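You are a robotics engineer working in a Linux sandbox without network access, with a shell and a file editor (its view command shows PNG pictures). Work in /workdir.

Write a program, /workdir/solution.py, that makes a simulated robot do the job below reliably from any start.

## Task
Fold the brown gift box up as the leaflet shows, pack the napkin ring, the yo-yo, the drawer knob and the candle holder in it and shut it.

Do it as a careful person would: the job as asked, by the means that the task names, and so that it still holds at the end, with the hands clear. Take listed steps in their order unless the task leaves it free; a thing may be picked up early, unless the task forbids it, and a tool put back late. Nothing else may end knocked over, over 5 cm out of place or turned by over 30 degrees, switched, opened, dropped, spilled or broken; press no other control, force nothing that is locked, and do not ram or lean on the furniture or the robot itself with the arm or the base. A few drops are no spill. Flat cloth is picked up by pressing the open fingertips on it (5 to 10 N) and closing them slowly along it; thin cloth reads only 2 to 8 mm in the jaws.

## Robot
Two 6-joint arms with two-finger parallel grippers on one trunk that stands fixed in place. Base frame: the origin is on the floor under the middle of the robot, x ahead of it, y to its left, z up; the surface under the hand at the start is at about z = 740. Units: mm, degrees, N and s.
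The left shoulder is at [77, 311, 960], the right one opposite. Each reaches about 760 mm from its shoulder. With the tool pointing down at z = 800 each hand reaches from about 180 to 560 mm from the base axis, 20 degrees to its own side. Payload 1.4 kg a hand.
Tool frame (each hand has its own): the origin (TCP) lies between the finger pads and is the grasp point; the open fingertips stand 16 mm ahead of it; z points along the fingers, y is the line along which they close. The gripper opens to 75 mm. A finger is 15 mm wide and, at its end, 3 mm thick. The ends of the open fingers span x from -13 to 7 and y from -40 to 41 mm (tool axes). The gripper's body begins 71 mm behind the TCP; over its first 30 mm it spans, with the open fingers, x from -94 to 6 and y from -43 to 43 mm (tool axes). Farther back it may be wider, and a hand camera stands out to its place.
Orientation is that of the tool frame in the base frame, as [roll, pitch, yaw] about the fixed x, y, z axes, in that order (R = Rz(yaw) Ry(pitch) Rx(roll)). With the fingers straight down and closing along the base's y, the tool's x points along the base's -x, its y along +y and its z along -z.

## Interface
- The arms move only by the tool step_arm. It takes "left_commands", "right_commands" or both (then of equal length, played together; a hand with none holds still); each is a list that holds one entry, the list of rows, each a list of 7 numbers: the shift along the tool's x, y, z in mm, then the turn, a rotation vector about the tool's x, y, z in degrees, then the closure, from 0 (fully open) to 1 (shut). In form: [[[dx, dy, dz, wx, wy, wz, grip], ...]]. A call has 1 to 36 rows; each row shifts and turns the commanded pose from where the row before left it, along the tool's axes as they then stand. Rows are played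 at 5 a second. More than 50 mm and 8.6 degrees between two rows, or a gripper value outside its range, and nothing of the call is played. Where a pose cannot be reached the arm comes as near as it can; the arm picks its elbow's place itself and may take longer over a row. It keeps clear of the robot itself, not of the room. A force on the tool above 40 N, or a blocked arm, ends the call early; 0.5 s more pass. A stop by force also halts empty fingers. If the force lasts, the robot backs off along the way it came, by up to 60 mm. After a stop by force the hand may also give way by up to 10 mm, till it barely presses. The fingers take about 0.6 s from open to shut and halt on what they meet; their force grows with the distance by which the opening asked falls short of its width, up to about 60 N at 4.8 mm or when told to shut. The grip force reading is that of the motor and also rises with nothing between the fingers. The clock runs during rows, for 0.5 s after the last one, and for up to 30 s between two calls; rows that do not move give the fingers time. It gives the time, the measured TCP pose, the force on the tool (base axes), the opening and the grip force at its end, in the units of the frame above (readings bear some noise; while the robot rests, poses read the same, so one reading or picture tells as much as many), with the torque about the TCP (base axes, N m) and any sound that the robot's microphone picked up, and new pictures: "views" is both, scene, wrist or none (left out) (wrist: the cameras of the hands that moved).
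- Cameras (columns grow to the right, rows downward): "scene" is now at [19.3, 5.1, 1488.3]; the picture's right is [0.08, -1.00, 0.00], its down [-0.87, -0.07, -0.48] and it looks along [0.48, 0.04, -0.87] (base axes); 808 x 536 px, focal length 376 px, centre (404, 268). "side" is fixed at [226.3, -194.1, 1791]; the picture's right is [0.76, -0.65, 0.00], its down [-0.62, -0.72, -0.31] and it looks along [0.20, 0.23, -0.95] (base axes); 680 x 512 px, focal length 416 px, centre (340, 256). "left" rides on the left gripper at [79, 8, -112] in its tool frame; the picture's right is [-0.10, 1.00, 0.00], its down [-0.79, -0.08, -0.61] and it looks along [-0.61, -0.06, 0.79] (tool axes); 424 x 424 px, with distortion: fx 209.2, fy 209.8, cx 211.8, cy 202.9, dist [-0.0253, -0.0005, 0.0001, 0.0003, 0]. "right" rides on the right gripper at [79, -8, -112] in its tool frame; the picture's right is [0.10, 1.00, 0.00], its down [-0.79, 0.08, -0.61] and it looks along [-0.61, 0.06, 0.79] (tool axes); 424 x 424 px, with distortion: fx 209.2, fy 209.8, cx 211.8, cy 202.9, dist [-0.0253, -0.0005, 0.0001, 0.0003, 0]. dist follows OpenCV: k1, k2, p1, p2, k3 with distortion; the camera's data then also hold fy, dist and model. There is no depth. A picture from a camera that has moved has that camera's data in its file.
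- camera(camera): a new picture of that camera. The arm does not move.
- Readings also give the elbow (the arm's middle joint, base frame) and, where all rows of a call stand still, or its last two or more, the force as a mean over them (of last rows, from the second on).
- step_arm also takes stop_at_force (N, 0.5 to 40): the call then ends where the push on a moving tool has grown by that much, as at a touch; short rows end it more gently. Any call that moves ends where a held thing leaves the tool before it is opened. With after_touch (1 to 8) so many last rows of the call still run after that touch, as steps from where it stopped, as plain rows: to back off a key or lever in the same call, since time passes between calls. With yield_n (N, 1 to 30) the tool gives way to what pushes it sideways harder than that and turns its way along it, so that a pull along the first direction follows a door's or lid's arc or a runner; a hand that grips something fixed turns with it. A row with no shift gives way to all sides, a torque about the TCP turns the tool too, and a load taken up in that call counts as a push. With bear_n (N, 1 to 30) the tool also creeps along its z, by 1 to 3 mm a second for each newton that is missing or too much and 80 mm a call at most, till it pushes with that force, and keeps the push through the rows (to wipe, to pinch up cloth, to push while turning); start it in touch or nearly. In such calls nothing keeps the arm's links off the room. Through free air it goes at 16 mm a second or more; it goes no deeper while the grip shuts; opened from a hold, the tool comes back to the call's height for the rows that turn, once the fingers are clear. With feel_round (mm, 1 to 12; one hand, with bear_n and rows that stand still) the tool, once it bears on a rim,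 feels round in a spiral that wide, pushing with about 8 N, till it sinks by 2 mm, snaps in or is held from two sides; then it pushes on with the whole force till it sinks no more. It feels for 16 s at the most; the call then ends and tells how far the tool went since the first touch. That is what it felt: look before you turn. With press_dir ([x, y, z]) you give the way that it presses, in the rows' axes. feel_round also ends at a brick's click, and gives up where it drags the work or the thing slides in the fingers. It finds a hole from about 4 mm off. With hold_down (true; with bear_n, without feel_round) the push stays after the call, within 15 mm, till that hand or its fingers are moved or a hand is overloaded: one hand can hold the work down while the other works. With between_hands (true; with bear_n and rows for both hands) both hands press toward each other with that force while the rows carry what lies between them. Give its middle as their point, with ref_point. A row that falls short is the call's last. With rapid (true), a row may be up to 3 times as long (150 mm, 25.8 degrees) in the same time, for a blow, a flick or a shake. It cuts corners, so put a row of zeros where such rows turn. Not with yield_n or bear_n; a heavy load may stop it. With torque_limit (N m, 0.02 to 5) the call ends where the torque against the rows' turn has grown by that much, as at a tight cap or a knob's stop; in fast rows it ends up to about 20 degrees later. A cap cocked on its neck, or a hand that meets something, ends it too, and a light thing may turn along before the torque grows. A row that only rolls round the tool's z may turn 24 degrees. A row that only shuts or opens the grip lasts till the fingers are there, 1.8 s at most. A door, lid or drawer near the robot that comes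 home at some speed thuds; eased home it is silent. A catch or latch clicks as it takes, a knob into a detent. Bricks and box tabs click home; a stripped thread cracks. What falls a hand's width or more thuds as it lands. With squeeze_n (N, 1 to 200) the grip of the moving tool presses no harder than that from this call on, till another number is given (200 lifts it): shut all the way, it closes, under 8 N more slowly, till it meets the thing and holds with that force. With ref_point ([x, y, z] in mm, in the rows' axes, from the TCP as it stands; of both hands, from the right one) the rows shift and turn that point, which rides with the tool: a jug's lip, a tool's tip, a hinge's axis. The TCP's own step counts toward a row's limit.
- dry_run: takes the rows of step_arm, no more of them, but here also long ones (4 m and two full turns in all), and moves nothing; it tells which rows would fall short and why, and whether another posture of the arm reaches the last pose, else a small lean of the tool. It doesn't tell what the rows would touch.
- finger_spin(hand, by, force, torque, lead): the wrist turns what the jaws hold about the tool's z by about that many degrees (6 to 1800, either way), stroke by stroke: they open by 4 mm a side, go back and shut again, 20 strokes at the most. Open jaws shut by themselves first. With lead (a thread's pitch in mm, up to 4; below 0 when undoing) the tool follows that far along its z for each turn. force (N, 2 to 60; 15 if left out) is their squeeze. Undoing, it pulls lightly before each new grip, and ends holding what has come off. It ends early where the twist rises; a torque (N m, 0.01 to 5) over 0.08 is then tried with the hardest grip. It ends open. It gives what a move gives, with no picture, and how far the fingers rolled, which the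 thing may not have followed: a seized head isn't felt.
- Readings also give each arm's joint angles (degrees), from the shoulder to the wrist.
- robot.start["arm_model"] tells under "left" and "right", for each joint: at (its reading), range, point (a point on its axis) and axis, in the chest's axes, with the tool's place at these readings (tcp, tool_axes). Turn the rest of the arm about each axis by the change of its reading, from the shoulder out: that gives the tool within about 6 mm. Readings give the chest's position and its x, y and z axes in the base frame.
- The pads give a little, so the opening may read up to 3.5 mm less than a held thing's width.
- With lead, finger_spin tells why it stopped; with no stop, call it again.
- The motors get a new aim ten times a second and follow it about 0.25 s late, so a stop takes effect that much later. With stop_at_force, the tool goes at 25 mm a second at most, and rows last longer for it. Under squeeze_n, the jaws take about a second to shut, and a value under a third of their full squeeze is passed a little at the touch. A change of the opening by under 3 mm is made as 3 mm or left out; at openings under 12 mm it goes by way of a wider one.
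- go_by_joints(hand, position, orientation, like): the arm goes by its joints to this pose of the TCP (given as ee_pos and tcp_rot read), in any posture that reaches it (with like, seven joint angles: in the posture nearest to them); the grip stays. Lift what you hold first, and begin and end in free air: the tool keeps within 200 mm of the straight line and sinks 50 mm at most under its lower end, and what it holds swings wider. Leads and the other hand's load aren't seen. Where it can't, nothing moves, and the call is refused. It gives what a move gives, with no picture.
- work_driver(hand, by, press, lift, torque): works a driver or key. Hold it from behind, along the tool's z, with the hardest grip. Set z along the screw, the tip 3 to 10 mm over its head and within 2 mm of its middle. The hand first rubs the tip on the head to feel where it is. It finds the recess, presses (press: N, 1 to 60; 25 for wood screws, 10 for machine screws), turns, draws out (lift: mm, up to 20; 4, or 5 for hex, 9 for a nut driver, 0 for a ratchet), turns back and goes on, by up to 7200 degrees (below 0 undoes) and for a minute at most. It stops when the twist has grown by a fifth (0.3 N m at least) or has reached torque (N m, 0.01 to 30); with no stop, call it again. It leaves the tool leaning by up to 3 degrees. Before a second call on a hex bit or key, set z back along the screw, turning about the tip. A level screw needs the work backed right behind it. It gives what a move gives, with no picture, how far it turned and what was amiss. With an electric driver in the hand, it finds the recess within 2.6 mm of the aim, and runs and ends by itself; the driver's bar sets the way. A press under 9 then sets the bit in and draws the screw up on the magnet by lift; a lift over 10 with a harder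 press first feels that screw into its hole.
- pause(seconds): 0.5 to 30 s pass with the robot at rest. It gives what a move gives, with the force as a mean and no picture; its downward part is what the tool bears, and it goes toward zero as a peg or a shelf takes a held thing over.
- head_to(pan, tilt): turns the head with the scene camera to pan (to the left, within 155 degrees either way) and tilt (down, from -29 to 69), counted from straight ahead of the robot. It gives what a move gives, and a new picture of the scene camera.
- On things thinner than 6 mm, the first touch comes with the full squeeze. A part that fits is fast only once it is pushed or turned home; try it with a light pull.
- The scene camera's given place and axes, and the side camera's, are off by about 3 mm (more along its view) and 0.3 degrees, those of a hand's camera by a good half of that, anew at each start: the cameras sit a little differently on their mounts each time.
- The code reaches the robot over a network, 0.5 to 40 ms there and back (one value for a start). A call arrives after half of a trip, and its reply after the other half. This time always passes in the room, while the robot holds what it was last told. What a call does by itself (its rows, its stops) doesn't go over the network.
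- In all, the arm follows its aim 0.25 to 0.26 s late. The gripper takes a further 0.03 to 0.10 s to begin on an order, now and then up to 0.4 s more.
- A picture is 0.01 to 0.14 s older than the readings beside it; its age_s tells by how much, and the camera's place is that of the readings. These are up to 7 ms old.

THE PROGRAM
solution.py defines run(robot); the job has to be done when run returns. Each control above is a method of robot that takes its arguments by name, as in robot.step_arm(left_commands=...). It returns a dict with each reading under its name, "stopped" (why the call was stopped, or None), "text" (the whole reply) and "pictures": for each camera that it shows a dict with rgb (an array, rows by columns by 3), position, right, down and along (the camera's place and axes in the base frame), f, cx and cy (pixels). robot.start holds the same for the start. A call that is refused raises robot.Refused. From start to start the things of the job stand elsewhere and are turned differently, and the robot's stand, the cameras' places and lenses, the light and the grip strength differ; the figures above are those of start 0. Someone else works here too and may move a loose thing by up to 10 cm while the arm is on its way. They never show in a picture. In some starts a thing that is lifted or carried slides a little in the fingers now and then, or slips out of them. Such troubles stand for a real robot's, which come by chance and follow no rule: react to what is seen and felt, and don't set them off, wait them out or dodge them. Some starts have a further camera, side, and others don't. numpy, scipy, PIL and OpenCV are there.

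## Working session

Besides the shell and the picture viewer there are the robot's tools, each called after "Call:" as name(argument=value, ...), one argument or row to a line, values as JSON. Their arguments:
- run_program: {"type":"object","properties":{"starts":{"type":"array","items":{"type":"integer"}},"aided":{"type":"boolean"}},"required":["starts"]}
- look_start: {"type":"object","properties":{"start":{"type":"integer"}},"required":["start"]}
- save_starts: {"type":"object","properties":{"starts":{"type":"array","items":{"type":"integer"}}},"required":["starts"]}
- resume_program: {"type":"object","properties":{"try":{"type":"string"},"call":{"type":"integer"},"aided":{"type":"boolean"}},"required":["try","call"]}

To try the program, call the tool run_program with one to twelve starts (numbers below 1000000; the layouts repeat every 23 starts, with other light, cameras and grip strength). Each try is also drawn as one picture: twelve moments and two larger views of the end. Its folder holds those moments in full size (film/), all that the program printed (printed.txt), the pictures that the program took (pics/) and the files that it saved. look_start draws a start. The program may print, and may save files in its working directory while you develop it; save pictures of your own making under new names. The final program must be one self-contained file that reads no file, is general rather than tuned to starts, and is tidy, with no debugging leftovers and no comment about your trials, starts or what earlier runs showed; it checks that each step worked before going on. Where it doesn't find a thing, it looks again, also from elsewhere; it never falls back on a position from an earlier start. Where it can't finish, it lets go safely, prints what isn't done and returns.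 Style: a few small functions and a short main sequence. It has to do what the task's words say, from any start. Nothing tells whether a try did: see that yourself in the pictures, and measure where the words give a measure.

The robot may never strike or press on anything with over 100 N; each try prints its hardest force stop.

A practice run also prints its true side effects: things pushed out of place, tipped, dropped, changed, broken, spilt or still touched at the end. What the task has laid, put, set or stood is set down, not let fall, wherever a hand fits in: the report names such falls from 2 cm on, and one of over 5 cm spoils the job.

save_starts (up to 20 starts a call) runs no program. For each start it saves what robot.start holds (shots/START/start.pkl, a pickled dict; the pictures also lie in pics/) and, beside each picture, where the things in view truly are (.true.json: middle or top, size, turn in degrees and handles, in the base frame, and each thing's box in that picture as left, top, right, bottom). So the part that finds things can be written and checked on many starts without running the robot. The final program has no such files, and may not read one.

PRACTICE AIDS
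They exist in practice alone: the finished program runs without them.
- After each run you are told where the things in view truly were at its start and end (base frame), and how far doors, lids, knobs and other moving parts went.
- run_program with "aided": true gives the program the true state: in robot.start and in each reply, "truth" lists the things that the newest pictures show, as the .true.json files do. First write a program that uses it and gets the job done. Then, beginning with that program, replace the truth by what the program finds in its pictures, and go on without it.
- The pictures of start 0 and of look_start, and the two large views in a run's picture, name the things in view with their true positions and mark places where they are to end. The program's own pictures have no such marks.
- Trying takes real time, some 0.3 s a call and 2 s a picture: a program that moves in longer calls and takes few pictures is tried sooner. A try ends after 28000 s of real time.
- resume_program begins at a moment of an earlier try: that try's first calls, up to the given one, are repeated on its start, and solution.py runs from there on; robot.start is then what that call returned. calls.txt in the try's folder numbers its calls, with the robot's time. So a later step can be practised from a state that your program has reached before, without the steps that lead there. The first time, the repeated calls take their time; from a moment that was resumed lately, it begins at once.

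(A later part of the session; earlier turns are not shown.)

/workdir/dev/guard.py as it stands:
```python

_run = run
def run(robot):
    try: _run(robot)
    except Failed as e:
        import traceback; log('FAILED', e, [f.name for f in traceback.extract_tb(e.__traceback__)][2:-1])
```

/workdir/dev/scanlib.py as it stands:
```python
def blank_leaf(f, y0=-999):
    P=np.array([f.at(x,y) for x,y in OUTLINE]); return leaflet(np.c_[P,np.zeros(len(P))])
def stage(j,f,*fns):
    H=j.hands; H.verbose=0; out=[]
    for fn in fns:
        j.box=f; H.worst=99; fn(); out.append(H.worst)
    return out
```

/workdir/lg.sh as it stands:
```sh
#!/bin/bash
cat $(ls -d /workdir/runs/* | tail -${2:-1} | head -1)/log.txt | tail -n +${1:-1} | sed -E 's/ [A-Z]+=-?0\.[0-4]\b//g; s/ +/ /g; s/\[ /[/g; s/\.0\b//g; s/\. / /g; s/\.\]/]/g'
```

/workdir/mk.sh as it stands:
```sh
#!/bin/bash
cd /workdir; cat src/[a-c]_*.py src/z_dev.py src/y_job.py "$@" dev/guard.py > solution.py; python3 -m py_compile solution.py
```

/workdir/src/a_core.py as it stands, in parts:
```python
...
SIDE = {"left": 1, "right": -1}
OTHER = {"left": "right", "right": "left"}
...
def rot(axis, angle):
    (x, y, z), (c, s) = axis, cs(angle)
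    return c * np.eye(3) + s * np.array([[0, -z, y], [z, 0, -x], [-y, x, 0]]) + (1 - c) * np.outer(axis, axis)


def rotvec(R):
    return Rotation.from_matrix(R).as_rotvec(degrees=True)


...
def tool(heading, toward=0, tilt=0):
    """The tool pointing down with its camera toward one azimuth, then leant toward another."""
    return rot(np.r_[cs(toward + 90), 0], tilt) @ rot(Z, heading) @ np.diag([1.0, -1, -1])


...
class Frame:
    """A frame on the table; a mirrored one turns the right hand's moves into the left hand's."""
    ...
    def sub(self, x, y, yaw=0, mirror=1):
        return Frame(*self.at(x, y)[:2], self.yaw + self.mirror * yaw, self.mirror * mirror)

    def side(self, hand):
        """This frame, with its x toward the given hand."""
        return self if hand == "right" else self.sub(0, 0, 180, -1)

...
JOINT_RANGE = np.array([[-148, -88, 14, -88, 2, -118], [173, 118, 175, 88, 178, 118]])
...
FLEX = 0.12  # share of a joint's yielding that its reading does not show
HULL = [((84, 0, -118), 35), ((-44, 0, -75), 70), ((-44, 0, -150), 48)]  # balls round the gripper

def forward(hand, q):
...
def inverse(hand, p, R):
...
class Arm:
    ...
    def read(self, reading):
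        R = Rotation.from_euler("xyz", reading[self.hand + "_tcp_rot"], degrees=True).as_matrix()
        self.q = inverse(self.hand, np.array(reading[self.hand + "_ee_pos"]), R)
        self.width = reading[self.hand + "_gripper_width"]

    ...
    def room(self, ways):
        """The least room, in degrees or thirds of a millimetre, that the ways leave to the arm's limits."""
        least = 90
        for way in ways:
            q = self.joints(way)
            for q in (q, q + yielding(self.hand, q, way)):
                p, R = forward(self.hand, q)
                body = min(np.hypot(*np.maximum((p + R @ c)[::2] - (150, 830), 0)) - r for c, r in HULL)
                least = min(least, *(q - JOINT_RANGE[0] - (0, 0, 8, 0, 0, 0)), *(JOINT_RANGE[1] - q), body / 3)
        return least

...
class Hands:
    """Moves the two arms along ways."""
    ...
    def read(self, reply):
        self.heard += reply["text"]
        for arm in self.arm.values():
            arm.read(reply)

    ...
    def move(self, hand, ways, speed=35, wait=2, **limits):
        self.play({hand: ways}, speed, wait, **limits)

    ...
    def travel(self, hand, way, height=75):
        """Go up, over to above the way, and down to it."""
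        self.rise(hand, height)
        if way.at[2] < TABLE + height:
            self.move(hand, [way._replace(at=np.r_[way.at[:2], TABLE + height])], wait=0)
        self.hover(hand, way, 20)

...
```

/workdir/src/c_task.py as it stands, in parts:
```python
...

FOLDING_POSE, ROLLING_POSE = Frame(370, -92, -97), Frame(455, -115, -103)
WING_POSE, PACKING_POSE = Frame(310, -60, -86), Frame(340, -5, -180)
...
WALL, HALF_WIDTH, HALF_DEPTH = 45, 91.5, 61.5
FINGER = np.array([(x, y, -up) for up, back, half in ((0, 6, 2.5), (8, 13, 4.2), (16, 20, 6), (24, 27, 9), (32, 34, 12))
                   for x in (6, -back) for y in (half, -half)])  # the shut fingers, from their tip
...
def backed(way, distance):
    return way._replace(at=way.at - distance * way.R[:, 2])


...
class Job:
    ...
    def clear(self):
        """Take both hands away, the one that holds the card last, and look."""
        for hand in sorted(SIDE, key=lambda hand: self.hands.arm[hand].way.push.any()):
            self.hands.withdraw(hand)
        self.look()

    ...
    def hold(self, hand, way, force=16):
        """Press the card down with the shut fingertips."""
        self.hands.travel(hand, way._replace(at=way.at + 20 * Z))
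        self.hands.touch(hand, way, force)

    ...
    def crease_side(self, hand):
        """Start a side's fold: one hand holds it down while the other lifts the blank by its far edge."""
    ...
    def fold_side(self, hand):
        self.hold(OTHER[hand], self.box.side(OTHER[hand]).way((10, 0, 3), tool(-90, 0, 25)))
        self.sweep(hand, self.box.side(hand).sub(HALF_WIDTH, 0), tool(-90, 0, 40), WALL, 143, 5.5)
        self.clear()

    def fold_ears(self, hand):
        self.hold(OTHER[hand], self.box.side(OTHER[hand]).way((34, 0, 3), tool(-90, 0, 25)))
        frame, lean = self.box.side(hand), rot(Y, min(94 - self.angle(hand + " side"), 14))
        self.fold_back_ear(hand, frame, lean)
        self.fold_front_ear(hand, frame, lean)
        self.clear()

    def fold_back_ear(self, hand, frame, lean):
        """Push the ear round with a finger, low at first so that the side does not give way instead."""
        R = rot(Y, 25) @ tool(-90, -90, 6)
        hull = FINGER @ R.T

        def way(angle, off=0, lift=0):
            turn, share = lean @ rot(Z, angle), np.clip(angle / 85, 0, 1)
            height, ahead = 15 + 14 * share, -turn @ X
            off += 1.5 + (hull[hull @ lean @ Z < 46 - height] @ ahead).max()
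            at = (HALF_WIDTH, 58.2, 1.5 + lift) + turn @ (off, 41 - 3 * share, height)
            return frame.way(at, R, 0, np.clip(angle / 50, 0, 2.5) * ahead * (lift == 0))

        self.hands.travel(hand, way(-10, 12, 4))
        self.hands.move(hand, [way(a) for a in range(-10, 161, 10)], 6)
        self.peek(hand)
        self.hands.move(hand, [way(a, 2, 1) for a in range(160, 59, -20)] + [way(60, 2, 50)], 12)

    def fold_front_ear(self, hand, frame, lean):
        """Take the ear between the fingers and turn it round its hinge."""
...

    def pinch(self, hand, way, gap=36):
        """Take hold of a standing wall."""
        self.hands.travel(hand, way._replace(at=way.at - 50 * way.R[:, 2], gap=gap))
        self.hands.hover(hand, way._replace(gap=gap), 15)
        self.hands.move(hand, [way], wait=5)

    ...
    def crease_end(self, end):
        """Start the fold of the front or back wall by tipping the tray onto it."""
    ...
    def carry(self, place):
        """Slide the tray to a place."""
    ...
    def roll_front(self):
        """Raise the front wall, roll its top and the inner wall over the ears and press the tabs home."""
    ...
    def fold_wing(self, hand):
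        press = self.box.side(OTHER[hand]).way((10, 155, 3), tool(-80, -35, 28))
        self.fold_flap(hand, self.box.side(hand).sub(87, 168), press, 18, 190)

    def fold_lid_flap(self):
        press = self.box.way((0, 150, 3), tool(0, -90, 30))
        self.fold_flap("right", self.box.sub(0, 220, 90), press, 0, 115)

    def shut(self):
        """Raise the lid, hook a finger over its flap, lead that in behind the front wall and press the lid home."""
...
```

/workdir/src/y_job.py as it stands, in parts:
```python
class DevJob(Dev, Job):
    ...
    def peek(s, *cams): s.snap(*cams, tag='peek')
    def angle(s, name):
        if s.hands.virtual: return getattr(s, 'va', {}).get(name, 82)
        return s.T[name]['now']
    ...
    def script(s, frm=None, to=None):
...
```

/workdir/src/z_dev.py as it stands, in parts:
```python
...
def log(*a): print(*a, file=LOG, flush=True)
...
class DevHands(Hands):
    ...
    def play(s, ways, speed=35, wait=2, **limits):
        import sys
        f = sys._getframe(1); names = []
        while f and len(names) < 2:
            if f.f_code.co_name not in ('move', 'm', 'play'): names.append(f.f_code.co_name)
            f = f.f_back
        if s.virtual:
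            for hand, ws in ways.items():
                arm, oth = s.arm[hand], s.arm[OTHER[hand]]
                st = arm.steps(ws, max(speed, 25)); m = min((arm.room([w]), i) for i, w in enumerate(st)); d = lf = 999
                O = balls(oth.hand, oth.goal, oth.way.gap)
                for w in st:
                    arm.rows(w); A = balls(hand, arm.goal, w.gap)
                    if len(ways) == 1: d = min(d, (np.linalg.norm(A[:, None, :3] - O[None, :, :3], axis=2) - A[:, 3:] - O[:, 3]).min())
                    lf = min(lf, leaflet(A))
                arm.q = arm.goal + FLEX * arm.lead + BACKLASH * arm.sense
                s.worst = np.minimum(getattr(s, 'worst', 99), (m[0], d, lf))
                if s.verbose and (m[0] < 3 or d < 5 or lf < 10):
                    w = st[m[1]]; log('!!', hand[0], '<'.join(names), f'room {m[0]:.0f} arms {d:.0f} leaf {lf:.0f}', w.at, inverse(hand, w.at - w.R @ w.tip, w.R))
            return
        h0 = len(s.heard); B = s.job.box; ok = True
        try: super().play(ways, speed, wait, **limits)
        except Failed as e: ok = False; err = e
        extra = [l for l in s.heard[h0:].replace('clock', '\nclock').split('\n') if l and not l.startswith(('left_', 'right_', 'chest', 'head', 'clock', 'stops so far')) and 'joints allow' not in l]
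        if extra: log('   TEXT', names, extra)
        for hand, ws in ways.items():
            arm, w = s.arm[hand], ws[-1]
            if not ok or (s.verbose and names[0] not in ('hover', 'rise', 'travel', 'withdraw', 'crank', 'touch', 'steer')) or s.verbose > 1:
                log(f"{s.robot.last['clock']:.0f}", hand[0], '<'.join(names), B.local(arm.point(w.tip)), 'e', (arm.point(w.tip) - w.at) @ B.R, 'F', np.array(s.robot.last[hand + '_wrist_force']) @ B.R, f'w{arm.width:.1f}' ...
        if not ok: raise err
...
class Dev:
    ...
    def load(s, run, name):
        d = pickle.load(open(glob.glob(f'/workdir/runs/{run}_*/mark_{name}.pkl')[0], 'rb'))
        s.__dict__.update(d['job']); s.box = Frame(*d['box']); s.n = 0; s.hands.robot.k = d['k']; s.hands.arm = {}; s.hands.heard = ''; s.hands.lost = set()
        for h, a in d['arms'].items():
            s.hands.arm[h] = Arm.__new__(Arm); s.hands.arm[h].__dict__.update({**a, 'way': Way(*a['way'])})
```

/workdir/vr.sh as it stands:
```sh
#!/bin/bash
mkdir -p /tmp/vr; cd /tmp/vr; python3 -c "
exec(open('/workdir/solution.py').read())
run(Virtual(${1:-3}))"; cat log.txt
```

```bash
cd /workdir && cat dev/gfit.py | head -40; cat dev/g1.py | head -40; tail -3 runs/067*/calls.txt | cut -c1-600; tail -2 runs/066*/calls.txt | cut -c1-400
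```

```text
import pickle,re,sys,numpy as np
exec(open('/workdir/src/a_core.py').read())
D=pickle.load(open('/workdir/runs/049_start3/guard.pkl','rb'))
def frames(hand,q):
    s=SIDE[hand]; R=rot(Z,-s*q[0]); p=np.array([60,300*s,960])+R@(20,0,0); F=[]
    for bend,link in ((q[1],(0,0,264)),(q[2]-90,(245,0,60)),(q[3],(74,0,0))):
        R=R@rot(Y,bend); p=p+R@link; F.append((p,R))
    return F[1:]+[forward(hand,q)]   # forearm (at J4), wrist link (at J5), tool
S=[];lab=[]
for P,g,t in D:
    if 'right hand' in t or 'REF' in t: continue
    m=re.search(r'\(row (\d+): ([^;]*); short by ([\d.]+)',t)
    if m and 'other arm' not in m[2]: continue
    k=int(m[1]) if m else 32
    if k<=2: continue
    fr=frames('right',inverse('right',*P['right']))
    for kk,l in ((k-1,0),(k,1),(k-3,0)):
        if kk>31 or kk<1: continue
        p=P['left'][0]+[0,290-10*(kk-1),0]; S.append((frames('left',inverse('left',p,P['left'][1])),fr,g)); lab.append(l)
lab=np.array(lab); print(len(lab),lab.sum())
Pp=np.array([[[f[0] for f in s[h]] for h in (0,1)] for s in S]); Rr=np.array([[[f[1] for f in s[h]] for h in (0,1)] for s in S]); G=np.array([s[2] for s in S])
# balls: frame, centre, r, sym, finger
B=[(2,(0,0,8),12,1,1),(2,(-10,0,-20),22,1,1),(2,(-25,0,-48),30,1,1),(2,(-15,22,-78),28,1,0),(2,(-72,22,-78),28,1,0),(2,(-44,22,-78),28,1,0),(2,(-44,0,-115),38,0,0),(2,(-44,0,-160),38,0,0),(2,(84,0,-118),28,0,0),(2,(35,0,-105),18,0,0),
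   (1,(0,0,40),42,0,0),(1,(-37,0,40),42,0,0),(1,(-74,15,0),42,1,0),(0,(-60,0,0),40,0,0)]
x0=np.array([[*b[1],b[2]] for b in B],float)
def dist(x):
    x=x.reshape(-1,4); C=[[],[]]; r=[]
    for b,v in zip(B,x):
        for sg in ((1,-1) if b[3] else (1,)):
            r.append(v[3])
            for h in (0,1):
                c=np.tile(v[:3]*(1,sg*(1 if h else -1),1),(len(G),1)); c[:,1]+=b[4]*sg*(1 if h else -1)*(1-G)*37.5
                C[h].append(Pp[:,h,b[0]]+np.einsum('nij,nj->ni',Rr[:,h,b[0]],c))
    A,Bb=np.stack(C[0],1),np.stack(C[1],1); r=np.array(r)
    return (np.linalg.norm(A[:,:,None]-Bb[:,None],axis=3)-r[:,None]-r).min((1,2))
def res(x):
    d=dist(x); return np.r_[np.where(lab,np.maximum(d+2,0),np.maximum(2-d,0)),(x-x0.ravel())*.15]
d=dist(x0); print('init',np.percentile(d[lab==1],[5,50,95]))
f=least_squares(res,x0.ravel(),loss='soft_l1',f_scale=4,max_nfev=40)
d=dist(f.x); print(np.percentile(d[lab==1],[1,5,50,95,99]),np.percentile(d[lab==0],[1,5]))
def run(robot):
    H = Hands(robot); rng = np.random.default_rng(1); out = []
    cur = {h: forward(h, H.arm[h].q) for h in SIDE}
    def row(p0, R0, p, R, g): return [*map(float, R0.T @ (p - p0)), *map(float, rotvec(R0.T @ R)), g]
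    def ok(h, p, R):
        q = inverse(h, p, R); return room(h, [Way(p, R, tip=np.zeros(3))]) > 3
    while len(out) < 700:
        P = {}
        c = np.array([rng.uniform(330, 480), rng.uniform(-60, 60), rng.uniform(770, 800)])
        for h, s in SIDE.items():
            P[h] = [c.copy(), tool(s * rng.uniform(20, 230), s * rng.uniform(60, 200), rng.uniform(0, 42))]
        P['left'][0] += [rng.uniform(-130, 130), 0, rng.uniform(-30, 70)]
        g = float(rng.choice([1, 1, .3]))
        pl = [P['left'][0] + [0, d, 0] for d in range(290, -11, -10)]
        if not (ok('right', *P['right']) and all(ok('left', p, P['left'][1]) for p in pl[::5])): continue
        L = [row(*cur['left'], pl[0], P['left'][1], g)] + [row(a, P['left'][1], b, P['left'][1], g) for a, b in zip(pl, pl[1:])]
        Rr = [row(*cur['right'], *P['right'], g)] + [[0] * 6 + [g]] * (len(L) - 1)
        try: t = robot.dry_run(left_commands=[L], right_commands=[Rr])['text']
        except robot.Refused as e: t = 'REF ' + str(e)
        out.append((P, g, t))
        if len(out) < 4: log(t[:900]); log('---')
    pickle.dump(out, open('guard.pkl', 'wb'))
280 504.9 s step_arm
281 506.0 s step_arm
282 507.4 s step_arm
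321 566.3 s step_arm
322 567.0 s step_arm
```

```bash
cd /workdir && cat > dev/g2.py <<'E'
def run(robot):
    H = Hands(robot); rng = np.random.default_rng(2); out = []
    cur = {h: forward(h, H.arm[h].q) for h in SIDE}
    def row(p0, R0, p, R, g): return [*map(float, R0.T @ (p - p0)), *map(float, rotvec(R0.T @ R)), g]
    def ok(h, p, R):
        q = inverse(h, p, R); return min(*(q - JOINT_RANGE[0]), *(JOINT_RANGE[1] - q)) > 3
    while len(out) < 450:
        h = rng.choice(['left', 'right']); s = SIDE[h]
        c = np.array([330, s * rng.uniform(-60, 260), rng.uniform(756, 830)])
        R = tool(s * rng.uniform(20, 340), rng.uniform(0, 360), rng.uniform(0, 50))
        g = float(rng.choice([1, 0]))
        pl = [c - [d, 0, 0] for d in range(0, 151, 5)]
        if not all(ok(h, p, R) for p in pl[::5]): continue
        L = [row(*cur[h], pl[0], R, g)] + [row(a, R, b, R, g) for a, b in zip(pl, pl[1:])]
        try: t = robot.dry_run(**{h + '_commands': [L]})['text']
        except robot.Refused as e: t = 'REF ' + str(e)
        out.append((h, c, R, g, t))
    pickle.dump(out, open('guard.pkl', 'wb'))
E
./mk.sh dev/g2.py
```

```text
(no output)
```

Call:
run_program(
  starts=[1],
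)

```text
start 1: the program ran to its end; ended at 12 s after 450 calls; force stops 0; side effects: none; picture: runs/068_start1/film.png
truly, at the start (base frame, mm): brown gift box middle [315.0, -69.0, 741.0], turned -80.0 degrees; napkin ring middle [374.0, 238.0, 754.0], turned -19.0 degrees; brown gift box inside top [317.0, -69.0, 743.0], turned -80.0 degrees; yo-yo middle [262.0, 174.0, 754.0], turned 93.0 degrees; drawer knob middle [336.0, -310.0, 753.0], turned 1.0 degrees; candle holder middle [253.0, -388.0, 753.0], turned -74.0 degrees; brown gift box right side middle [335.0, -182.0, 741.0], turned to 0.0 degrees (shut 90.0, open 0.0); brown gift box right back ear middle [418.0, -167.0, 741.0], turned to 0.0 degrees (shut 90.0, open 0.0); brown gift box right front ear middle [250.0, -197.0, 741.0], turned to -0.0 degrees (shut 90.0, open 0.0); brown gift box left side middle [295.0, 43.0, 741.0], turned to 0.0 degrees (shut 90.0, open 0.0); brown gift box left front ear middle [210.0, 28.0, 741.0], turned to -0.0 degrees (shut 90.0, open 0.0); brown gift box left back ear middle [378.0, 57.0, 741.0], turned to 0.0 degrees (shut 90.0, open 0.0); brown gift box right lid wing middle [497.0, -142.0, 741.0], turned to 0.0 degrees (shut 90.0, open 0.0); brown gift box front wall middle [232.0, -84.0, 741.0], turned to -0.0 degrees (shut 90.0, open 0.0); brown gift box wall top middle [207.0, -89.0, 741.0], turned to -0.0 degrees (shut 90.0, open 0.0); brown gift box inner wall middle [182.0, -93.0, 741.0], turned to 0.0 degrees (shut 90.0, open 0.0)
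truly, at the end (base frame, mm): brown gift box middle [315.0, -69.0, 741.0], turned -80.0 degrees; napkin ring middle [374.0, 238.0, 754.0], turned -19.0 degrees; brown gift box inside top [317.0, -69.0, 743.0], turned -80.0 degrees; yo-yo middle [262.0, 174.0, 754.0], turned 93.0 degrees; drawer knob middle [336.0, -310.0, 753.0], turned 1.0 degrees; candle holder middle [253.0, -388.0, 753.0], turned -74.0 degrees; brown gift box right side middle [335.0, -182.0, 741.0], turned to 0.0 degrees (shut 90.0, open 0.0); brown gift box right back ear middle [418.0, -167.0, 741.0], turned to 0.0 degrees (shut 90.0, open 0.0); brown gift box right front ear middle [250.0, -197.0, 741.0], turned to -0.0 degrees (shut 90.0, open 0.0); brown gift box left side middle [295.0, 43.0, 741.0], turned to 0.0 degrees (shut 90.0, open 0.0); brown gift box left front ear middle [210.0, 28.0, 741.0], turned to -0.0 degrees (shut 90.0, open 0.0); brown gift box left back ear middle [378.0, 57.0, 741.0], turned to 0.0 degrees (shut 90.0, open 0.0); brown gift box right lid wing middle [497.0, -142.0, 741.0], turned to 0.0 degrees (shut 90.0, open 0.0); brown gift box front wall middle [232.0, -84.0, 741.0], turned to -0.0 degrees (shut 90.0, open 0.0); brown gift box wall top middle [207.0, -89.0, 741.0], turned to -0.0 degrees (shut 90.0, open 0.0); brown gift box inner wall middle [182.0, -93.0, 741.0], turned to 0.0 degrees (shut 90.0, open 0.0)
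truly, parts that move: brown gift box right side turns from 90 (shut) to 0 (open) degrees: 0 at the start, 0 to 0 on the way, 0 at the end; brown gift box right back ear turns from 90 (shut) to 0 (open) degrees: 0 at the start, 0 to 0 on the way, 0 at the end; brown gift box right front ear turns from 90 (shut) to 0 (open) degrees: -0 at the start, -0 to -0 on the way, -0 at the end; brown gift box left side turns from 90 (shut) to 0 (open) degrees: 0 at the start, 0 to 0 on the way, 0 at the end; brown gift box left front ear turns from 90 (shut) to 0 (open) degrees: -0 at the start, -0 to -0 on the way, -0 at the end; brown gift box left back ear turns from 90 (shut) to 0 (open) degrees: 0 at the start, 0 to 0 on the way, 0 at the end; brown gift box right lid wing turns from 90 (shut) to 0 (open) degrees: 0 at the start, 0 to 0 on the way, 0 at the end; brown gift box front wall turns from 90 (shut) to 0 (open) degrees: -0 at the start, -0 to -0 on the way, -0 at the end
```

```bash
cd /workdir && cat > dev/gfit2.py <<'E'
import pickle,re,glob,numpy as np
exec(open('/workdir/src/a_core.py').read())
D=pickle.load(open(glob.glob('/workdir/runs/068*/guard.pkl')[0],'rb'))
S=[];free=[];why={}
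for h,c,R,g,t in D:
    m=re.search(r'\(row (\d+): ([^;]*); short by ([\d.]+)',t)
    why[m[2] if m else None]=why.get(m[2] if m else None,0)+1
    if not m: free.append((h,c-[150,0,0],R,g)); continue
    if 'body' not in m[2] or int(m[1])<2: continue
    S.append((h,c-[5*(int(m[1])-1)-2.5,0,0],R,g))
print(why,len(S))
P=np.array([s[1] for s in S]);Rs=np.array([s[2] for s in S]);G=np.array([s[3] for s in S]);sg=np.array([SIDE[s[0]] for s in S])
def dist(H,box=(150,830),P=P,Rs=Rs):
    return np.min([np.hypot(*np.maximum((P+Rs@np.array(c,float))[:,::2]-box,0).T)-r for c,r in H],0)
d=dist(HULL); print('old',np.percentile(d,[0,5,25,50,75,95,100]).round())
for g in (0,1): print(g,np.percentile(d[G==g],[0,5,50,95,100]).round())
for lo,hi in ((-60,20),(20,100),(100,180),(180,260)): k=(P[:,1]*sg>lo)&(P[:,1]*sg<hi); print(lo,hi,k.sum(),np.percentile(d[k],[0,5,50,95,100]).round() if k.any() else '')
def hull(x): return [((x[0],0,x[1]),x[2]),((x[3],x[4],x[5]),x[6]),((x[3],-x[4],x[5]),x[6]),((x[7],x[8],x[9]),x[10]),((x[7],-x[8],x[9]),x[10]),((x[11],0,x[12]),x[13]),((0,0,0),x[14])]
x0=np.array([84,-118,35,-80,45,-68,30,0,45,-65,25,-44,-150,48,30,150,830.])
f=least_squares(lambda x:np.r_[dist(hull(x),x[15:]),(x-x0)*.1],x0,loss='soft_l1',f_scale=3)
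print(f.x.round()); d=dist(hull(f.x),f.x[15:]); print(np.percentile(d,[0,5,25,50,75,95,99,100]).round())
if free: print('free',np.percentile(dist(hull(f.x),f.x[15:],np.array([s[1] for s in free]),np.array([s[2] for s in free])),[0,5,50]).round())
E
python3 dev/gfit2.py
```

```text
{'the arm would meet the other arm': 90, "the arm would meet the robot's body": 328, None: 31, 'joint 4 at its end (1 is at the shoulder)': 1} 328
old [-12.  -2.  11.  19.  27.  40.  52.]
0 [-11.  -2.  19.  39.  48.]
1 [-12.  -3.  19.  42.  52.]
-60 20 56 [-12.  -7.  23.  36.  39.]
20 100 69 [-11.  -6.  18.  38.  43.]
100 180 94 [-9.  0. 20. 45. 52.]
180 260 109 [-6. -1. 19. 41. 49.]
[  88. -120.   29.  -84.   48.  -61.   31.  -19.   28.  -47.   54.  -45.
 -160.   49.   41.  147.  850.]
[-13.  -5.  -2.  -0.   2.   7.  12.  18.]
free [-9. -8. -8.]
```

```bash
cd /workdir && python3 - <<'E'
p='src/a_core.py'; s=open(p).read()
s=s.replace("HULL = [((84, 0, -118), 35), ((-44, 0, -75), 70), ((-44, 0, -150), 48)]  # balls round the gripper",
"""HULL = np.array([(88, 0, -120, 30), (-84, 48, -61, 32), (-84, -48, -61, 32), (-19, 28, -47, 55), (-19, -28, -47, 55),
                 (-45, 0, -160, 50), (0, 0, 0, 42)])  # balls round the gripper
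BODY = (147, 850)  # the robot's base lies behind this x and below this z""")
s=s.replace("body = min(np.hypot(*np.maximum((p + R @ c)[::2] - (150, 830), 0)) - r for c, r in HULL)","body = (np.hypot(*np.maximum((p + HULL[:, :3] @ R.T)[:, ::2] - BODY, 0).T) - HULL[:, 3]).min()")
s=s.replace("body / 3)","body / 2)").replace("degrees or thirds of a millimetre","degrees or halves of a millimetre")
open(p,'w').write(s)
p='src/z_dev.py'; s=open(p).read()
s=s.replace("m[0] < 3 or d < 5","m[0] < 6 or d < 5")
open(p,'w').write(s)
E
cat > dev/f3.py <<'E'
def run(robot):
    j = DevJob(robot); H = j.hands; j.clear()
    j.box=FOLDING_POSE; j.va={'left side':80,'right side':80}
    [j.crease_side(h) for h in SIDE]; [j.fold_side(h) for h in SIDE]; [j.fold_ears(h) for h in SIDE]
    j.crease_end(1); j.carry(ROLLING_POSE); j.box=ROLLING_POSE; j.crease_end(-1); j.roll_front()
    j.va={'left side':90,'right side':90}
    j.carry(WING_POSE); j.box=WING_POSE; [j.fold_wing(h) for h in SIDE]
    j.carry(PACKING_POSE); j.box=PACKING_POSE; j.fold_lid_flap(); j.shut()
E
./mk.sh dev/scanlib.py dev/f3.py && ./vr.sh
```

```text
!! r hover<hover room 3 arms 73 leaf 278 [ 271. -162.  772.] [  29.    6.  147.   20.   71. -106.]
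!! r pinch<fold_front_ear room 3 arms 79 leaf 306 [ 271. -162.  772.] [  29.    6.  147.   20.   71. -106.]
!! r steer<steer room 18 arms 1 leaf 165 [345.  38. 795.] [46. 54. 63. 68. 96. 46.]
!! r shut<run room 20 arms -8 leaf 163 [345. -22. 803.] [46. 55. 63. 68. 96. 46.]
!! l shut<run room 24 arms 3 leaf 118 [340.  56. 788.] [ 16.  35. 132. -16.  38.  31.]
```

```bash
cd /workdir && cat > dev/f3.py <<'E'
def run(robot):
    j = DevJob(robot); H = j.hands; j.clear()
    import itertools
    for ln,st,rad,out in itertools.product((8,14,20),(38,46),(35,30),(14,6)):
        res=[]
        for hand in SIDE:
          r=[]
          for f in (Frame(375,-95,-97),Frame(367,-95,-100),Frame(367,-95,-94)):
            frame=f.side(hand); lean=rot(Y,out)
            def way(angle, off=0):
                turn = lean @ rot(Z, -angle)
                return frame.way((HALF_WIDTH, -58.2, 1.5) + turn @ (off, -rad, 27), turn @ tool(90, 90, ln), 0)
            w=way(st,(st-28)*.6); r+=[H.arm[hand].room([w,backed(w,50)]),H.arm[hand].room([way(a) for a in range(st,166,10)])]
          res.append(np.array(r))
        log(ln,st,rad,out,*res)
E
./mk.sh dev/scanlib.py dev/f3.py && ./vr.sh
```

```text
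8 38 35 14 [17. 19. 13. 16. 11. 13.] [6. 8. 1. 3. 2. 6.]
8 38 35 6 [17. 18. 16. 17. 10. 12.] [7. 9. 2. 4. 5. 7.]
8 38 30 14 [16. 19. 12. 15. 13. 15.] [ 5. 10.  2.  4.  0.  6.]
8 38 30 6 [19. 20. 17. 18. 12. 14.] [ 9. 11.  3.  6.  6.  9.]
8 46 35 14 [18. 21. 17. 20. 11. 15.] [ 8. 12.  3.  7.  6. 10.]
8 46 35 6 [17. 20. 15. 18. 11. 14.] [ 8. 13.  4.  8.  6. 10.]
8 46 30 14 [20. 23. 19. 22. 13. 17.] [ 9. 14.  4.  8.  7. 11.]
8 46 30 6 [19. 22. 17. 20. 12. 16.] [10. 14.  5.  9.  7. 11.]
14 38 35 14 [12. 16.  8. 12. 16. 17.] [-1.  5.  4.  7. -6.  1.]
14 38 35 6 [16. 19. 13. 16. 15. 17.] [ 7. 12.  6.  8.  3.  8.]
14 38 30 14 [11. 15.  7. 11. 17. 19.] [-2.  4.  4.  8. -7. -0.]
14 38 30 6 [16. 18. 12. 15. 17. 19.] [ 6. 10.  7. 10.  2.  7.]
14 46 35 14 [21. 25. 17. 21. 16. 19.] [ 8. 14.  6. 10.  3. 10.]
14 46 35 6 [21. 24. 20. 23. 15. 19.] [12. 16.  7. 11. 10. 14.]
14 46 30 14 [20. 24. 16. 20. 17. 21.] [ 6. 13.  7. 12.  2.  9.]
14 46 30 6 [23. 26. 21. 24. 17. 20.] [13. 18.  8. 13. 11. 15.]
20 38 35 14 [ 7. 12.  3.  8. 13. 18.] [ -8.  -1.  -3.   5. -13.  -5.]
20 38 35 6 [12. 16.  9. 12. 17. 21.] [ 1.  6.  6. 12. -3.  2.]
20 38 30 14 [ 6. 11.  2.  7. 12. 17.] [ -9.  -2.  -4.   4. -14.  -6.]
20 38 30 6 [11. 15.  8. 11. 16. 20.] [-0.  5.  5. 11. -4.  1.]
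20 46 35 14 [16. 21. 12. 17. 20. 24.] [ 0.  8.  6. 12. -5.  4.]
20 46 35 6 [21. 24. 17. 21. 19. 23.] [ 9. 15. 11. 14.  5. 11.]
20 46 30 14 [15. 20. 11. 16. 21. 25.] [-1.  7.  5.  9. -6.  3.]
20 46 30 6 [20. 23. 16. 20. 21. 25.] [ 8. 14. 12. 11.  4. 10.]
```

```bash
cd /workdir && python3 - <<'E'
p='src/c_task.py'; s=open(p).read()
a=s.index("    def fold_ears"); b=s.index("    def pinch(")
s=s[:a]+'''    def fold_ears(self, hand):
        self.hold(OTHER[hand], self.box.side(OTHER[hand]).way((25, 0, 3), tool(-90, 0, 25)))
        frame, lean = self.box.side(hand), rot(Y, 93 - self.angle(hand + " side"))
        self.push_ear(hand, frame, lean, rot(Y, 25) @ tool(-90, -90, 6))
        self.push_ear(hand, frame.sub(0, 0, 0, -1), lean, rot(Y, 25) @ tool(-15))
        self.clear()

    def push_ear(self, hand, frame, lean, R):
        """Push an ear round with a finger, low at first so that the side does not give way instead."""
        hull = FINGER @ R.T

        def way(angle, off=0, lift=0):
            turn, share = lean @ rot(Z, angle), np.clip(angle / 85, 0, 1)
            height, ahead = 20 + 9 * share, -turn @ X
            off += 1.5 + (hull[hull @ lean @ Z < 46 - height] @ ahead).max()
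            at = (HALF_WIDTH, 58.2, 1.5 + lift) + turn @ (off, 41 - 3 * share, height)
            return frame.way(at, R, 0, np.clip(angle / 50, 0, 2.5) * ahead * (lift == 0))

        self.hands.travel(hand, way(-10, 12, 4))
        self.hands.move(hand, [way(a) for a in range(-10, 161, 10)], 6)
        self.peek(hand, OTHER[hand])
        self.hands.move(hand, [way(a, 2, 1) for a in range(160, 59, -20)] + [way(60, 2, 50)], 12)
        self.peek(hand, OTHER[hand])

'''+s[b:]
s=s.replace("WALL, 143, 5.5)","WALL, 147, 5.5)")
open(p,'w').write(s)
E
cat > dev/f3.py <<'E'
def run(robot):
    j = DevJob(robot); H = j.hands; j.clear()
    for f in (FOLDING_POSE, FOLDING_POSE.sub(0,-12), FOLDING_POSE.sub(0,12), FOLDING_POSE.sub(12,0,4),FOLDING_POSE.sub(-12,0,-4)):
        for a in (70,85):
            j.va={'left side':a,'right side':a}
            log(f.origin,f.yaw,a,*stage(j,f,lambda:j.fold_ears('left'),lambda:j.fold_ears('right'),lambda:j.crease_end(1)))
    H.verbose=1; j.box=FOLDING_POSE; j.fold_ears('left'); j.fold_ears('right')
E
./mk.sh dev/scanlib.py dev/f3.py && ./vr.sh
```

```text
[370. -92. 740.] -97 70 [17. 47. 25.] [ 7. 40. 99.] [14. 99. 99.]
[370. -92. 740.] -97 85 [17. 39. 29.] [ 8. 31. 99.] [12. 99. 99.]
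[358. -91. 740.] -97 70 [10. 47. 32.] [ 1. 40. 99.] [13. 99. 99.]
[358. -91. 740.] -97 85 [11. 38. 36.] [ 2. 31. 99.] [ 8. 99. 99.]
[382. -93. 740.] -97 70 [22. 47. 11.] [13. 40. 87.] [15. 99. 99.]
[382. -93. 740.] -97 85 [22. 39. 15.] [14. 31. 86.] [18. 99. 99.]
[ 369. -104.  740.] -93 70 [12. 47. 29.] [ 8. 40. 99.] [13. 99. 99.]
[ 369. -104.  740.] -93 85 [13. 39. 32.] [ 9. 31. 99.] [14. 99. 99.]
[371. -80. 740.] -101 70 [20. 46.  4.] [ 6. 40. 84.] [15. 99. 99.]
[371. -80. 740.] -101 85 [20. 38.  9.] [ 7. 32. 83.] [10. 99. 99.]
```

```bash
cd /workdir && sed -i 's/rot(Y, 25) @ tool(-15))/rot(Y, 25) @ tool(-15, -90, 8))/; s/41 - 3 \* share/38/; s/Frame(370, -92, -97)/Frame(373, -97, -96)/' src/c_task.py && ./mk.sh dev/scanlib.py dev/f3.py && ./vr.sh && cat > dev/f2.py <<'E'
def run(robot):
    j = DevJob(robot); j.hands.verbose = 0
    j.load('067','creased'); j.script('creased')
E
./mk.sh dev/f2.py
```

```text
[373. -97. 740.] -96 70 [24. 41. 27.] [15. 33. 99.] [13. 99. 99.]
[373. -97. 740.] -96 85 [24. 32. 31.] [17. 24. 99.] [14. 99. 99.]
[361. -96. 740.] -96 70 [18. 41. 35.] [ 9. 33. 99.] [15. 99. 99.]
[361. -96. 740.] -96 85 [19. 32. 38.] [11. 24. 99.] [ 8. 99. 99.]
[385. -98. 740.] -96 70 [26. 41. 13.] [21. 33. 87.] [16. 99. 99.]
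[385. -98. 740.] -96 85 [26. 32. 17.] [23. 24. 86.] [18. 99. 99.]
[ 372. -109.  740.] -92 70 [20. 41. 32.] [15. 33. 99.] [15. 99. 99.]
[ 372. -109.  740.] -92 85 [21. 32. 35.] [18. 23. 99.] [16. 99. 99.]
[374. -85. 740.] -100 70 [27. 40.  7.] [13. 33. 84.] [17. 99. 99.]
[374. -85. 740.] -100 85 [27. 31. 12.] [15. 24. 83.] [12. 99. 99.]
```

Call:
resume_program(
  try="067_start1",
  call=185,
  aided=true,
)

```text
start 1: the program ran to its end; ended at 1059 s after 456 calls; force stops 0; side effects: none; picture: runs/069_start1/film.png
truly, at the start (base frame, mm): brown gift box middle [315.0, -69.0, 741.0], turned -80.0 degrees; napkin ring middle [374.0, 238.0, 754.0], turned -19.0 degrees; brown gift box inside top [317.0, -69.0, 743.0], turned -80.0 degrees; yo-yo middle [262.0, 174.0, 754.0], turned 93.0 degrees; drawer knob middle [336.0, -310.0, 753.0], turned 1.0 degrees; candle holder middle [253.0, -388.0, 753.0], turned -74.0 degrees; brown gift box right side middle [335.0, -182.0, 741.0], turned to 0.0 degrees (shut 90.0, open 0.0); brown gift box right back ear middle [418.0, -167.0, 741.0], turned to 0.0 degrees (shut 90.0, open 0.0); brown gift box right front ear middle [250.0, -197.0, 741.0], turned to -0.0 degrees (shut 90.0, open 0.0); brown gift box left side middle [295.0, 43.0, 741.0], turned to 0.0 degrees (shut 90.0, open 0.0); brown gift box left front ear middle [210.0, 28.0, 741.0], turned to -0.0 degrees (shut 90.0, open 0.0); brown gift box left back ear middle [378.0, 57.0, 741.0], turned to 0.0 degrees (shut 90.0, open 0.0); brown gift box right lid wing middle [497.0, -142.0, 741.0], turned to 0.0 degrees (shut 90.0, open 0.0); brown gift box front wall middle [232.0, -84.0, 741.0], turned to -0.0 degrees (shut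 90.0, open 0.0); brown gift box wall top middle [207.0, -89.0, 741.0], turned to -0.0 degrees (shut 90.0, open 0.0); brown gift box inner wall middle [182.0, -93.0, 741.0], turned to 0.0 degrees (shut 90.0, open 0.0)
truly, at the end (base frame, mm): brown gift box middle [340.0, -24.0, 741.0], turned 180.0 degrees; napkin ring middle [316.0, -55.0, 757.0], turned -25.0 degrees; brown gift box inside top [340.0, -26.0, 743.0], turned 180.0 degrees; yo-yo middle [378.0, -38.0, 757.0], turned 95.0 degrees; drawer knob middle [344.0, 3.0, 756.0], turned -48.0 degrees; candle holder middle [291.0, -10.0, 756.0], turned -129.0 degrees; brown gift box lid flap middle [339.0, -137.0, 896.0], turned to 42.9 degrees (shut 90.0, open 0.0); brown gift box lid middle [339.0, -133.0, 825.0], turned to 38.3 degrees (shut 90.0, open 0.0); brown gift box right lid wing middle [256.0, -118.0, 831.0], turned to 102.8 degrees (shut 90.0, open 0.0); brown gift box left lid wing middle [423.0, -119.0, 831.0], turned to 102.3 degrees (shut 90.0, open 0.0); brown gift box back wall middle [339.0, -104.0, 756.0], turned to 39.0 degrees (shut 90.0, open 0.0); brown gift box wall top middle [340.0, 71.0, 775.0], turned to 38.6 degrees (shut 90.0, open 0.0); brown gift box right back ear middle [271.0, -84.0, 766.0], turned to 86.5 degrees (shut 90.0, open 0.0); brown gift box inner wall middle [340.0, 53.0, 791.0], turned to 65.9 degrees (shut 90.0, open 0.0); brown gift box left back ear middle [409.0, -85.0, 768.0], turned to 85.9 degrees (shut 90.0, open 0.0); brown gift box front wall middle [340.0, 54.0, 757.0], turned to 42.2 degrees (shut 90.0, open 0.0)
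truly, parts that move: brown gift box right side turns from 90 (shut) to 0 (open) degrees: 0 at the start, -0.1 to 143.8 on the way, 90.5 at the end; brown gift box right back ear turns from 90 (shut) to 0 (open) degrees: 0 at the start, -21 to 165.3 on the way, 86.5 at the end; brown gift box right front ear turns from 90 (shut) to 0 (open) degrees: -0 at the start, -21.1 to 162.4 on the way, 87.5 at the end; brown gift box left side turns from 90 (shut) to 0 (open) degrees: 0 at the start, -0.2 to 140.9 on the way, 84.5 at the end; brown gift box left front ear turns from 90 (shut) to 0 (open) degrees: -0 at the start, -13.3 to 162.2 on the way, 85.2 at the end; brown gift box left back ear turns from 90 (shut) to 0 (open) degrees: 0 at the start, -13.3 to 164.8 on the way, 85.9 at the end; brown gift box right lid wing turns from 90 (shut) to 0 (open) degrees: 0 at the start, 0 to 172 on the way, 102.8 at the end; brown gift box front wall turns from 90 (shut) to 0 (open) degrees: -0 at the start, -0 to 90 on the way, 42.2 at the end
```

```bash
cd /workdir; ./lg.sh | grep -v calib
```

```text
 hover error l [-0 -4 -4]
 crank 25:2 35:3 35:3.8 35:4.4 40:4.7 55:4.8 70:5.2 85:5.4 100:4.8 115:4.5 130:4.2 145:4.5 147:5.2 147:5.9 147:6.5
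 #0 peek [370, -90, 741] -98 0 LBE=-13 LFE=-13 LS=141 RS=11
 #1 [370, -90, 741] -98 0 RS=11
 crank 25:2 35:3.3 35:4.5 35:5.5 35:6.2 40:6.7 55:6.1 70:5.9 85:5.5 100:5.1 115:4.9 130:4.6 145:5.1 147:6 147:6.6 147:7.2 147:7.7 147:8.2
 #2 peek [370, -90, 741] -98 0 LS=81 RBE=-21 RFE=-21 RS=144
 #3 [370, -90, 741] -98 0 RBE=-7 RFE=-7 RS=84
MARK sides call 248
 #4 peek [370, -89, 741] -98 0 LBE=165 LS=80 RBE=-7 RFE=-7 RS=84
 #5 peek [370, -89, 741] -98 0 LBE=86 LS=72 RBE=-7 RFE=-7 RS=84
 #6 peek [370, -89, 741] -98 0 LBE=86 LFE=162 LS=70 RBE=-7 RFE=-7 RS=84
 #7 peek [370, -89, 741] -98 0 LBE=86 LFE=85 LS=69 RBE=-7 RFE=-7 RS=84
 #8 [370, -89, 741] -98 0 RBE=-7 RFE=-7 RS=84
 #9 peek [370, -85, 741] -97 0 LBE=83 LFE=85 LS=77 RBE=165 RFE=-7 RS=81
 #10 peek [370, -86, 741] -97 0 LBE=83 LFE=85 LS=77 RBE=87 RS=74
 #11 peek [370, -86, 741] -97 0 LBE=83 LFE=85 LS=77 RBE=87 RFE=162 RS=72
 #12 peek [370, -86, 741] -97 0 LBE=83 LFE=85 LS=77 RBE=87 RFE=88 RS=71
 #13 [370, -86, 741] -97 0 RBE=87 RFE=88 RS=71
MARK ears call 300
 hover error r [3 -3 -3]
 #14 [371, -84, 741] -98 0 BW=19 RBE=86 RFE=88 RS=71
 #15 [451, -109, 741] -103 0 BW=19 LFE=85 RBE=86 RFE=88 RS=72
 #16 [454, -105, 741] -103 0 BW=18 FW=22 LFE=84 RBE=86 RFE=86 RS=73
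MARK ends call 338
 #17 peek [459, -100, 741] -104 0 BW=18 FW=22 LBE=83 RBE=86 RFE=87 RS=91
 #18 peek [459, -100, 741] -104 0 BW=18 FW=89 IW=6 LBE=83 LFE=89 LS=77 RBE=87 RFE=90 RS=92 WT=6
 #19 peek [460, -100, 741] -104 0 BW=18 FW=90 IW=90 LBE=83 LFE=91 LS=88 RBE=87 RFE=90 RS=92 WT=70
 #20 peek [455, -100, 741] -102 0 BW=18 FW=90 IW=111 LBE=83 LFE=90 LS=88 RBE=87 RFE=90 RS=92 WT=69
 hover error r [3 -4 -2]
 #21 peek [455, -101, 742] -102 0 BW=18 FW=90 IW=111 LBE=83 LFE=90 LS=88 RBE=87 RFE=90 RS=92 WT=69
 #22 [485, -97, 741] -92 0 BW=17 FW=43 IW=62 LFE=85 RBE=86 RFE=87 RS=84 WT=39
MARK front call 372
 #23 [313, -60, 741] -87 0 BW=16 FW=43 IW=62 LS=81 RBE=86 RFE=87 RS=84 WT=39
 #24 peek [312, -62, 741] -88 0 BW=16 LBE=83 LFE=85 LS=81 RBE=86 RS=84
 #25 peek [313, -63, 758] -88 16 BW=16 LBE=83 LLW=19 LS=81 RBE=86 RFE=87 RS=84
 crank 35:3 45:5.1 45:6 50:5.8 65:6.1 80:5.9 95:5.3 110:4.3 125:3.9 140:3.6 155:3.5 170:3.7 185:4 190:4.9 190:5.7 190:6.6 190:7.5 190:8.4 190:9.4 190:10.5 190:11.7 190:12
 #26 peek [313, -63, 758] -88 16 BW=16 LBE=83 LLW=172 LS=81 RBE=86 RFE=87 RS=84
 #27 [311, -63, 741] -88 0 BW=16 FW=43 IW=62 LS=81 RBE=86 RFE=87 RS=84 WT=39
 #28 peek [310, -61, 741] -86 0 BW=16 FW=43 LBE=83 LLW=103 RBE=86 RFE=87 RS=84
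 #29 peek [310, -60, 758] -87 16 BW=16 LBE=83 LFE=85 LLW=103 LS=81 RBE=86 RLW=16 RS=84
 crank 35:3 45:6.2 45:7.4 50:6.6 65:5.9 80:5.1 95:4.7 110:4.2 140:4 155:3.9 170:3.7 185:3.8 190:4.5 190:5.3 190:6.2 190:7.1 190:8 190:8.9 190:9.9 190:10.9 190:11.9 190:12
 #30 peek [310, -60, 758] -87 16 BW=16 LBE=83 LFE=85 LLW=103 LS=81 RBE=86 RLW=172 RS=84
 #31 [308, -60, 741] -87 0 BW=16 FW=43 IW=62 LS=81 RBE=86 RFE=87 RLW=103 RS=84 WT=38
MARK wings call 465
 #32 [340, -10, 741] 179 0 BW=16 FW=43 IW=62 LBE=83 LLW=103 RBE=86 RLW=103 WT=38
 #33 peek [340, -10, 741] 179 0 BW=16 LBE=83 LLW=103 LS=79 RBE=86 RLW=103 RS=84 WT=38
 #34 peek [339, -13, 758] 180 16 BW=16 LBE=83 LLW=103 LS=79 LF=31 RBE=86 RFE=87 RLW=103 RS=84
 crank 35:3 45:4.8 45:6 50:6.2 65:6.7 80:7.1 95:5.6 110:4.7
 #35 peek [339, -13, 758] 180 16 BW=16 LBE=83 LLW=103 LS=79 LF=122 RBE=86 RFE=87 RLW=103 RS=84
 #36 [339, -12, 741] -180 0 BW=16 FW=43 IW=62 LBE=83 LLW=103 LF=66 RBE=86 RLW=103 WT=38
MARK flap call 504
 #37 candle holder [339, -12, 741] -180 0 FW=43 IW=62 LFE=85 LLW=103 LF=66 RFE=87 RLW=103 WT=38
 #38 peek [339, -12, 741] -180 0 FW=43 IW=62 LFE=85 LLW=103 LF=66 RFE=87 RLW=103 WT=38
 hover error r [4 3 2]
 #39 peek [339, -12, 741] -180 0 BW=16 FW=43 IW=62 LBE=83 LFE=85 LS=79 RBE=86 RFE=87 RS=84 WT=38
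 #40 [339, -12, 741] -180 0 BW=16 FW=43 IW=62 LBE=83 LLW=103 LF=66 RBE=86 RLW=103 WT=38
 #41 yo-yo [339, -12, 741] -180 0 BW=16 FW=43 IW=62 LFE=85 LLW=103 LF=66 RLW=103 WT=38
 #42 peek [339, -12, 741] -180 0 BW=16 FW=43 IW=62 LFE=85 LLW=103 LF=66 RLW=103 WT=38
 #43 peek [339, -12, 741] -180 0 BW=16 FW=43 IW=62 LBE=83 LFE=85 LS=79 RBE=86 RFE=87 RS=84 WT=38
 #44 [339, -12, 741] -180 0 BW=16 FW=43 IW=62 LBE=83 LLW=103 LF=66 RBE=86 RLW=103 WT=38
 #45 napkin ring [339, -12, 741] -180 0 FW=43 IW=62 LFE=85 LLW=103 LF=66 RFE=87 RLW=103 WT=38
 #46 peek [339, -12, 741] -180 0 FW=43 IW=62 LFE=85 LLW=103 LF=66 RFE=87 RLW=103 WT=38
 #47 peek [339, -12, 741] -180 0 BW=16 FW=43 IW=62 LBE=83 LFE=85 LS=79 RBE=86 RFE=87 RS=84 WT=38
 #48 [339, -12, 741] -180 0 BW=16 FW=43 IW=62 LBE=83 LLW=103 LF=66 RBE=86 RLW=103 WT=38
 #49 drawer knob [339, -12, 741] -180 0 FW=43 IW=62 LFE=85 LLW=103 LF=66 RFE=87 RLW=103 WT=38
 #50 peek [339, -12, 741] -180 0 BW=16 FW=43 IW=62 LFE=85 LLW=103 LF=66 RFE=87 RLW=103 WT=38
 #51 peek [339, -12, 741] -180 0 BW=16 FW=43 IW=62 LBE=83 LFE=85 LS=79 RBE=86 RFE=87 RS=84 WT=38
 #52 [339, -12, 741] -180 0 BW=16 FW=43 IW=62 LBE=83 LLW=103 LF=66 RBE=86 RLW=103 WT=38
MARK packed call 591
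 steer 4 r e [1 2 -2] push [-0 -2 -1]
 #53 peek [339, -12, 741] -180 0 BW=91 FW=44 IW=81 LFE=97 LLW=103 LID=58 LF=65 RFE=92 RLW=103 WT=45
 steer 8 r e [-1 2 2] push [-0 4 -1]
 #54 peek [339, -12, 741] -180 0 BW=83 FW=43 IW=81 LFE=97 LLW=103 LID=66 LF=97 RFE=93 RLW=103 WT=45
 steer 6 r e [0 -1 2] push [0 3 -1]
 #55 peek [339, -12, 741] -180 0 BW=85 FW=43 IW=81 LFE=97 LLW=103 LID=75 LF=98 RFE=93 RLW=103 WT=45
 #56 peek [339, -12, 741] -180 0 BW=85 FW=43 IW=81 LFE=97 LLW=103 LID=76 LF=83 RFE=93 RLW=103 WT=45
 #57 peek [339, -12, 741] -180 0 BW=86 FW=40 IW=75 LFE=85 LLW=103 LID=79 LF=56 RFE=88 RLW=103 WT=43
 #58 peek [339, -12, 741] -180 0 BW=87 FW=35 IW=82 LFE=86 LLW=102 LID=90 LF=21 RFE=88 RLW=103 WT=45
 #59 peek [339, -9, 741] -180 0 FW=42 IW=66 LFE=85 LLW=102 LS=84 LID=58 LF=47 RFE=88 RLW=103 WT=39
 #60 [340, -24, 741] 180 0 BW=39 FW=42 IW=66 LBE=86 LLW=102 LID=38 LF=43 RBE=86 RLW=103 WT=39
MARK shut call 641
```

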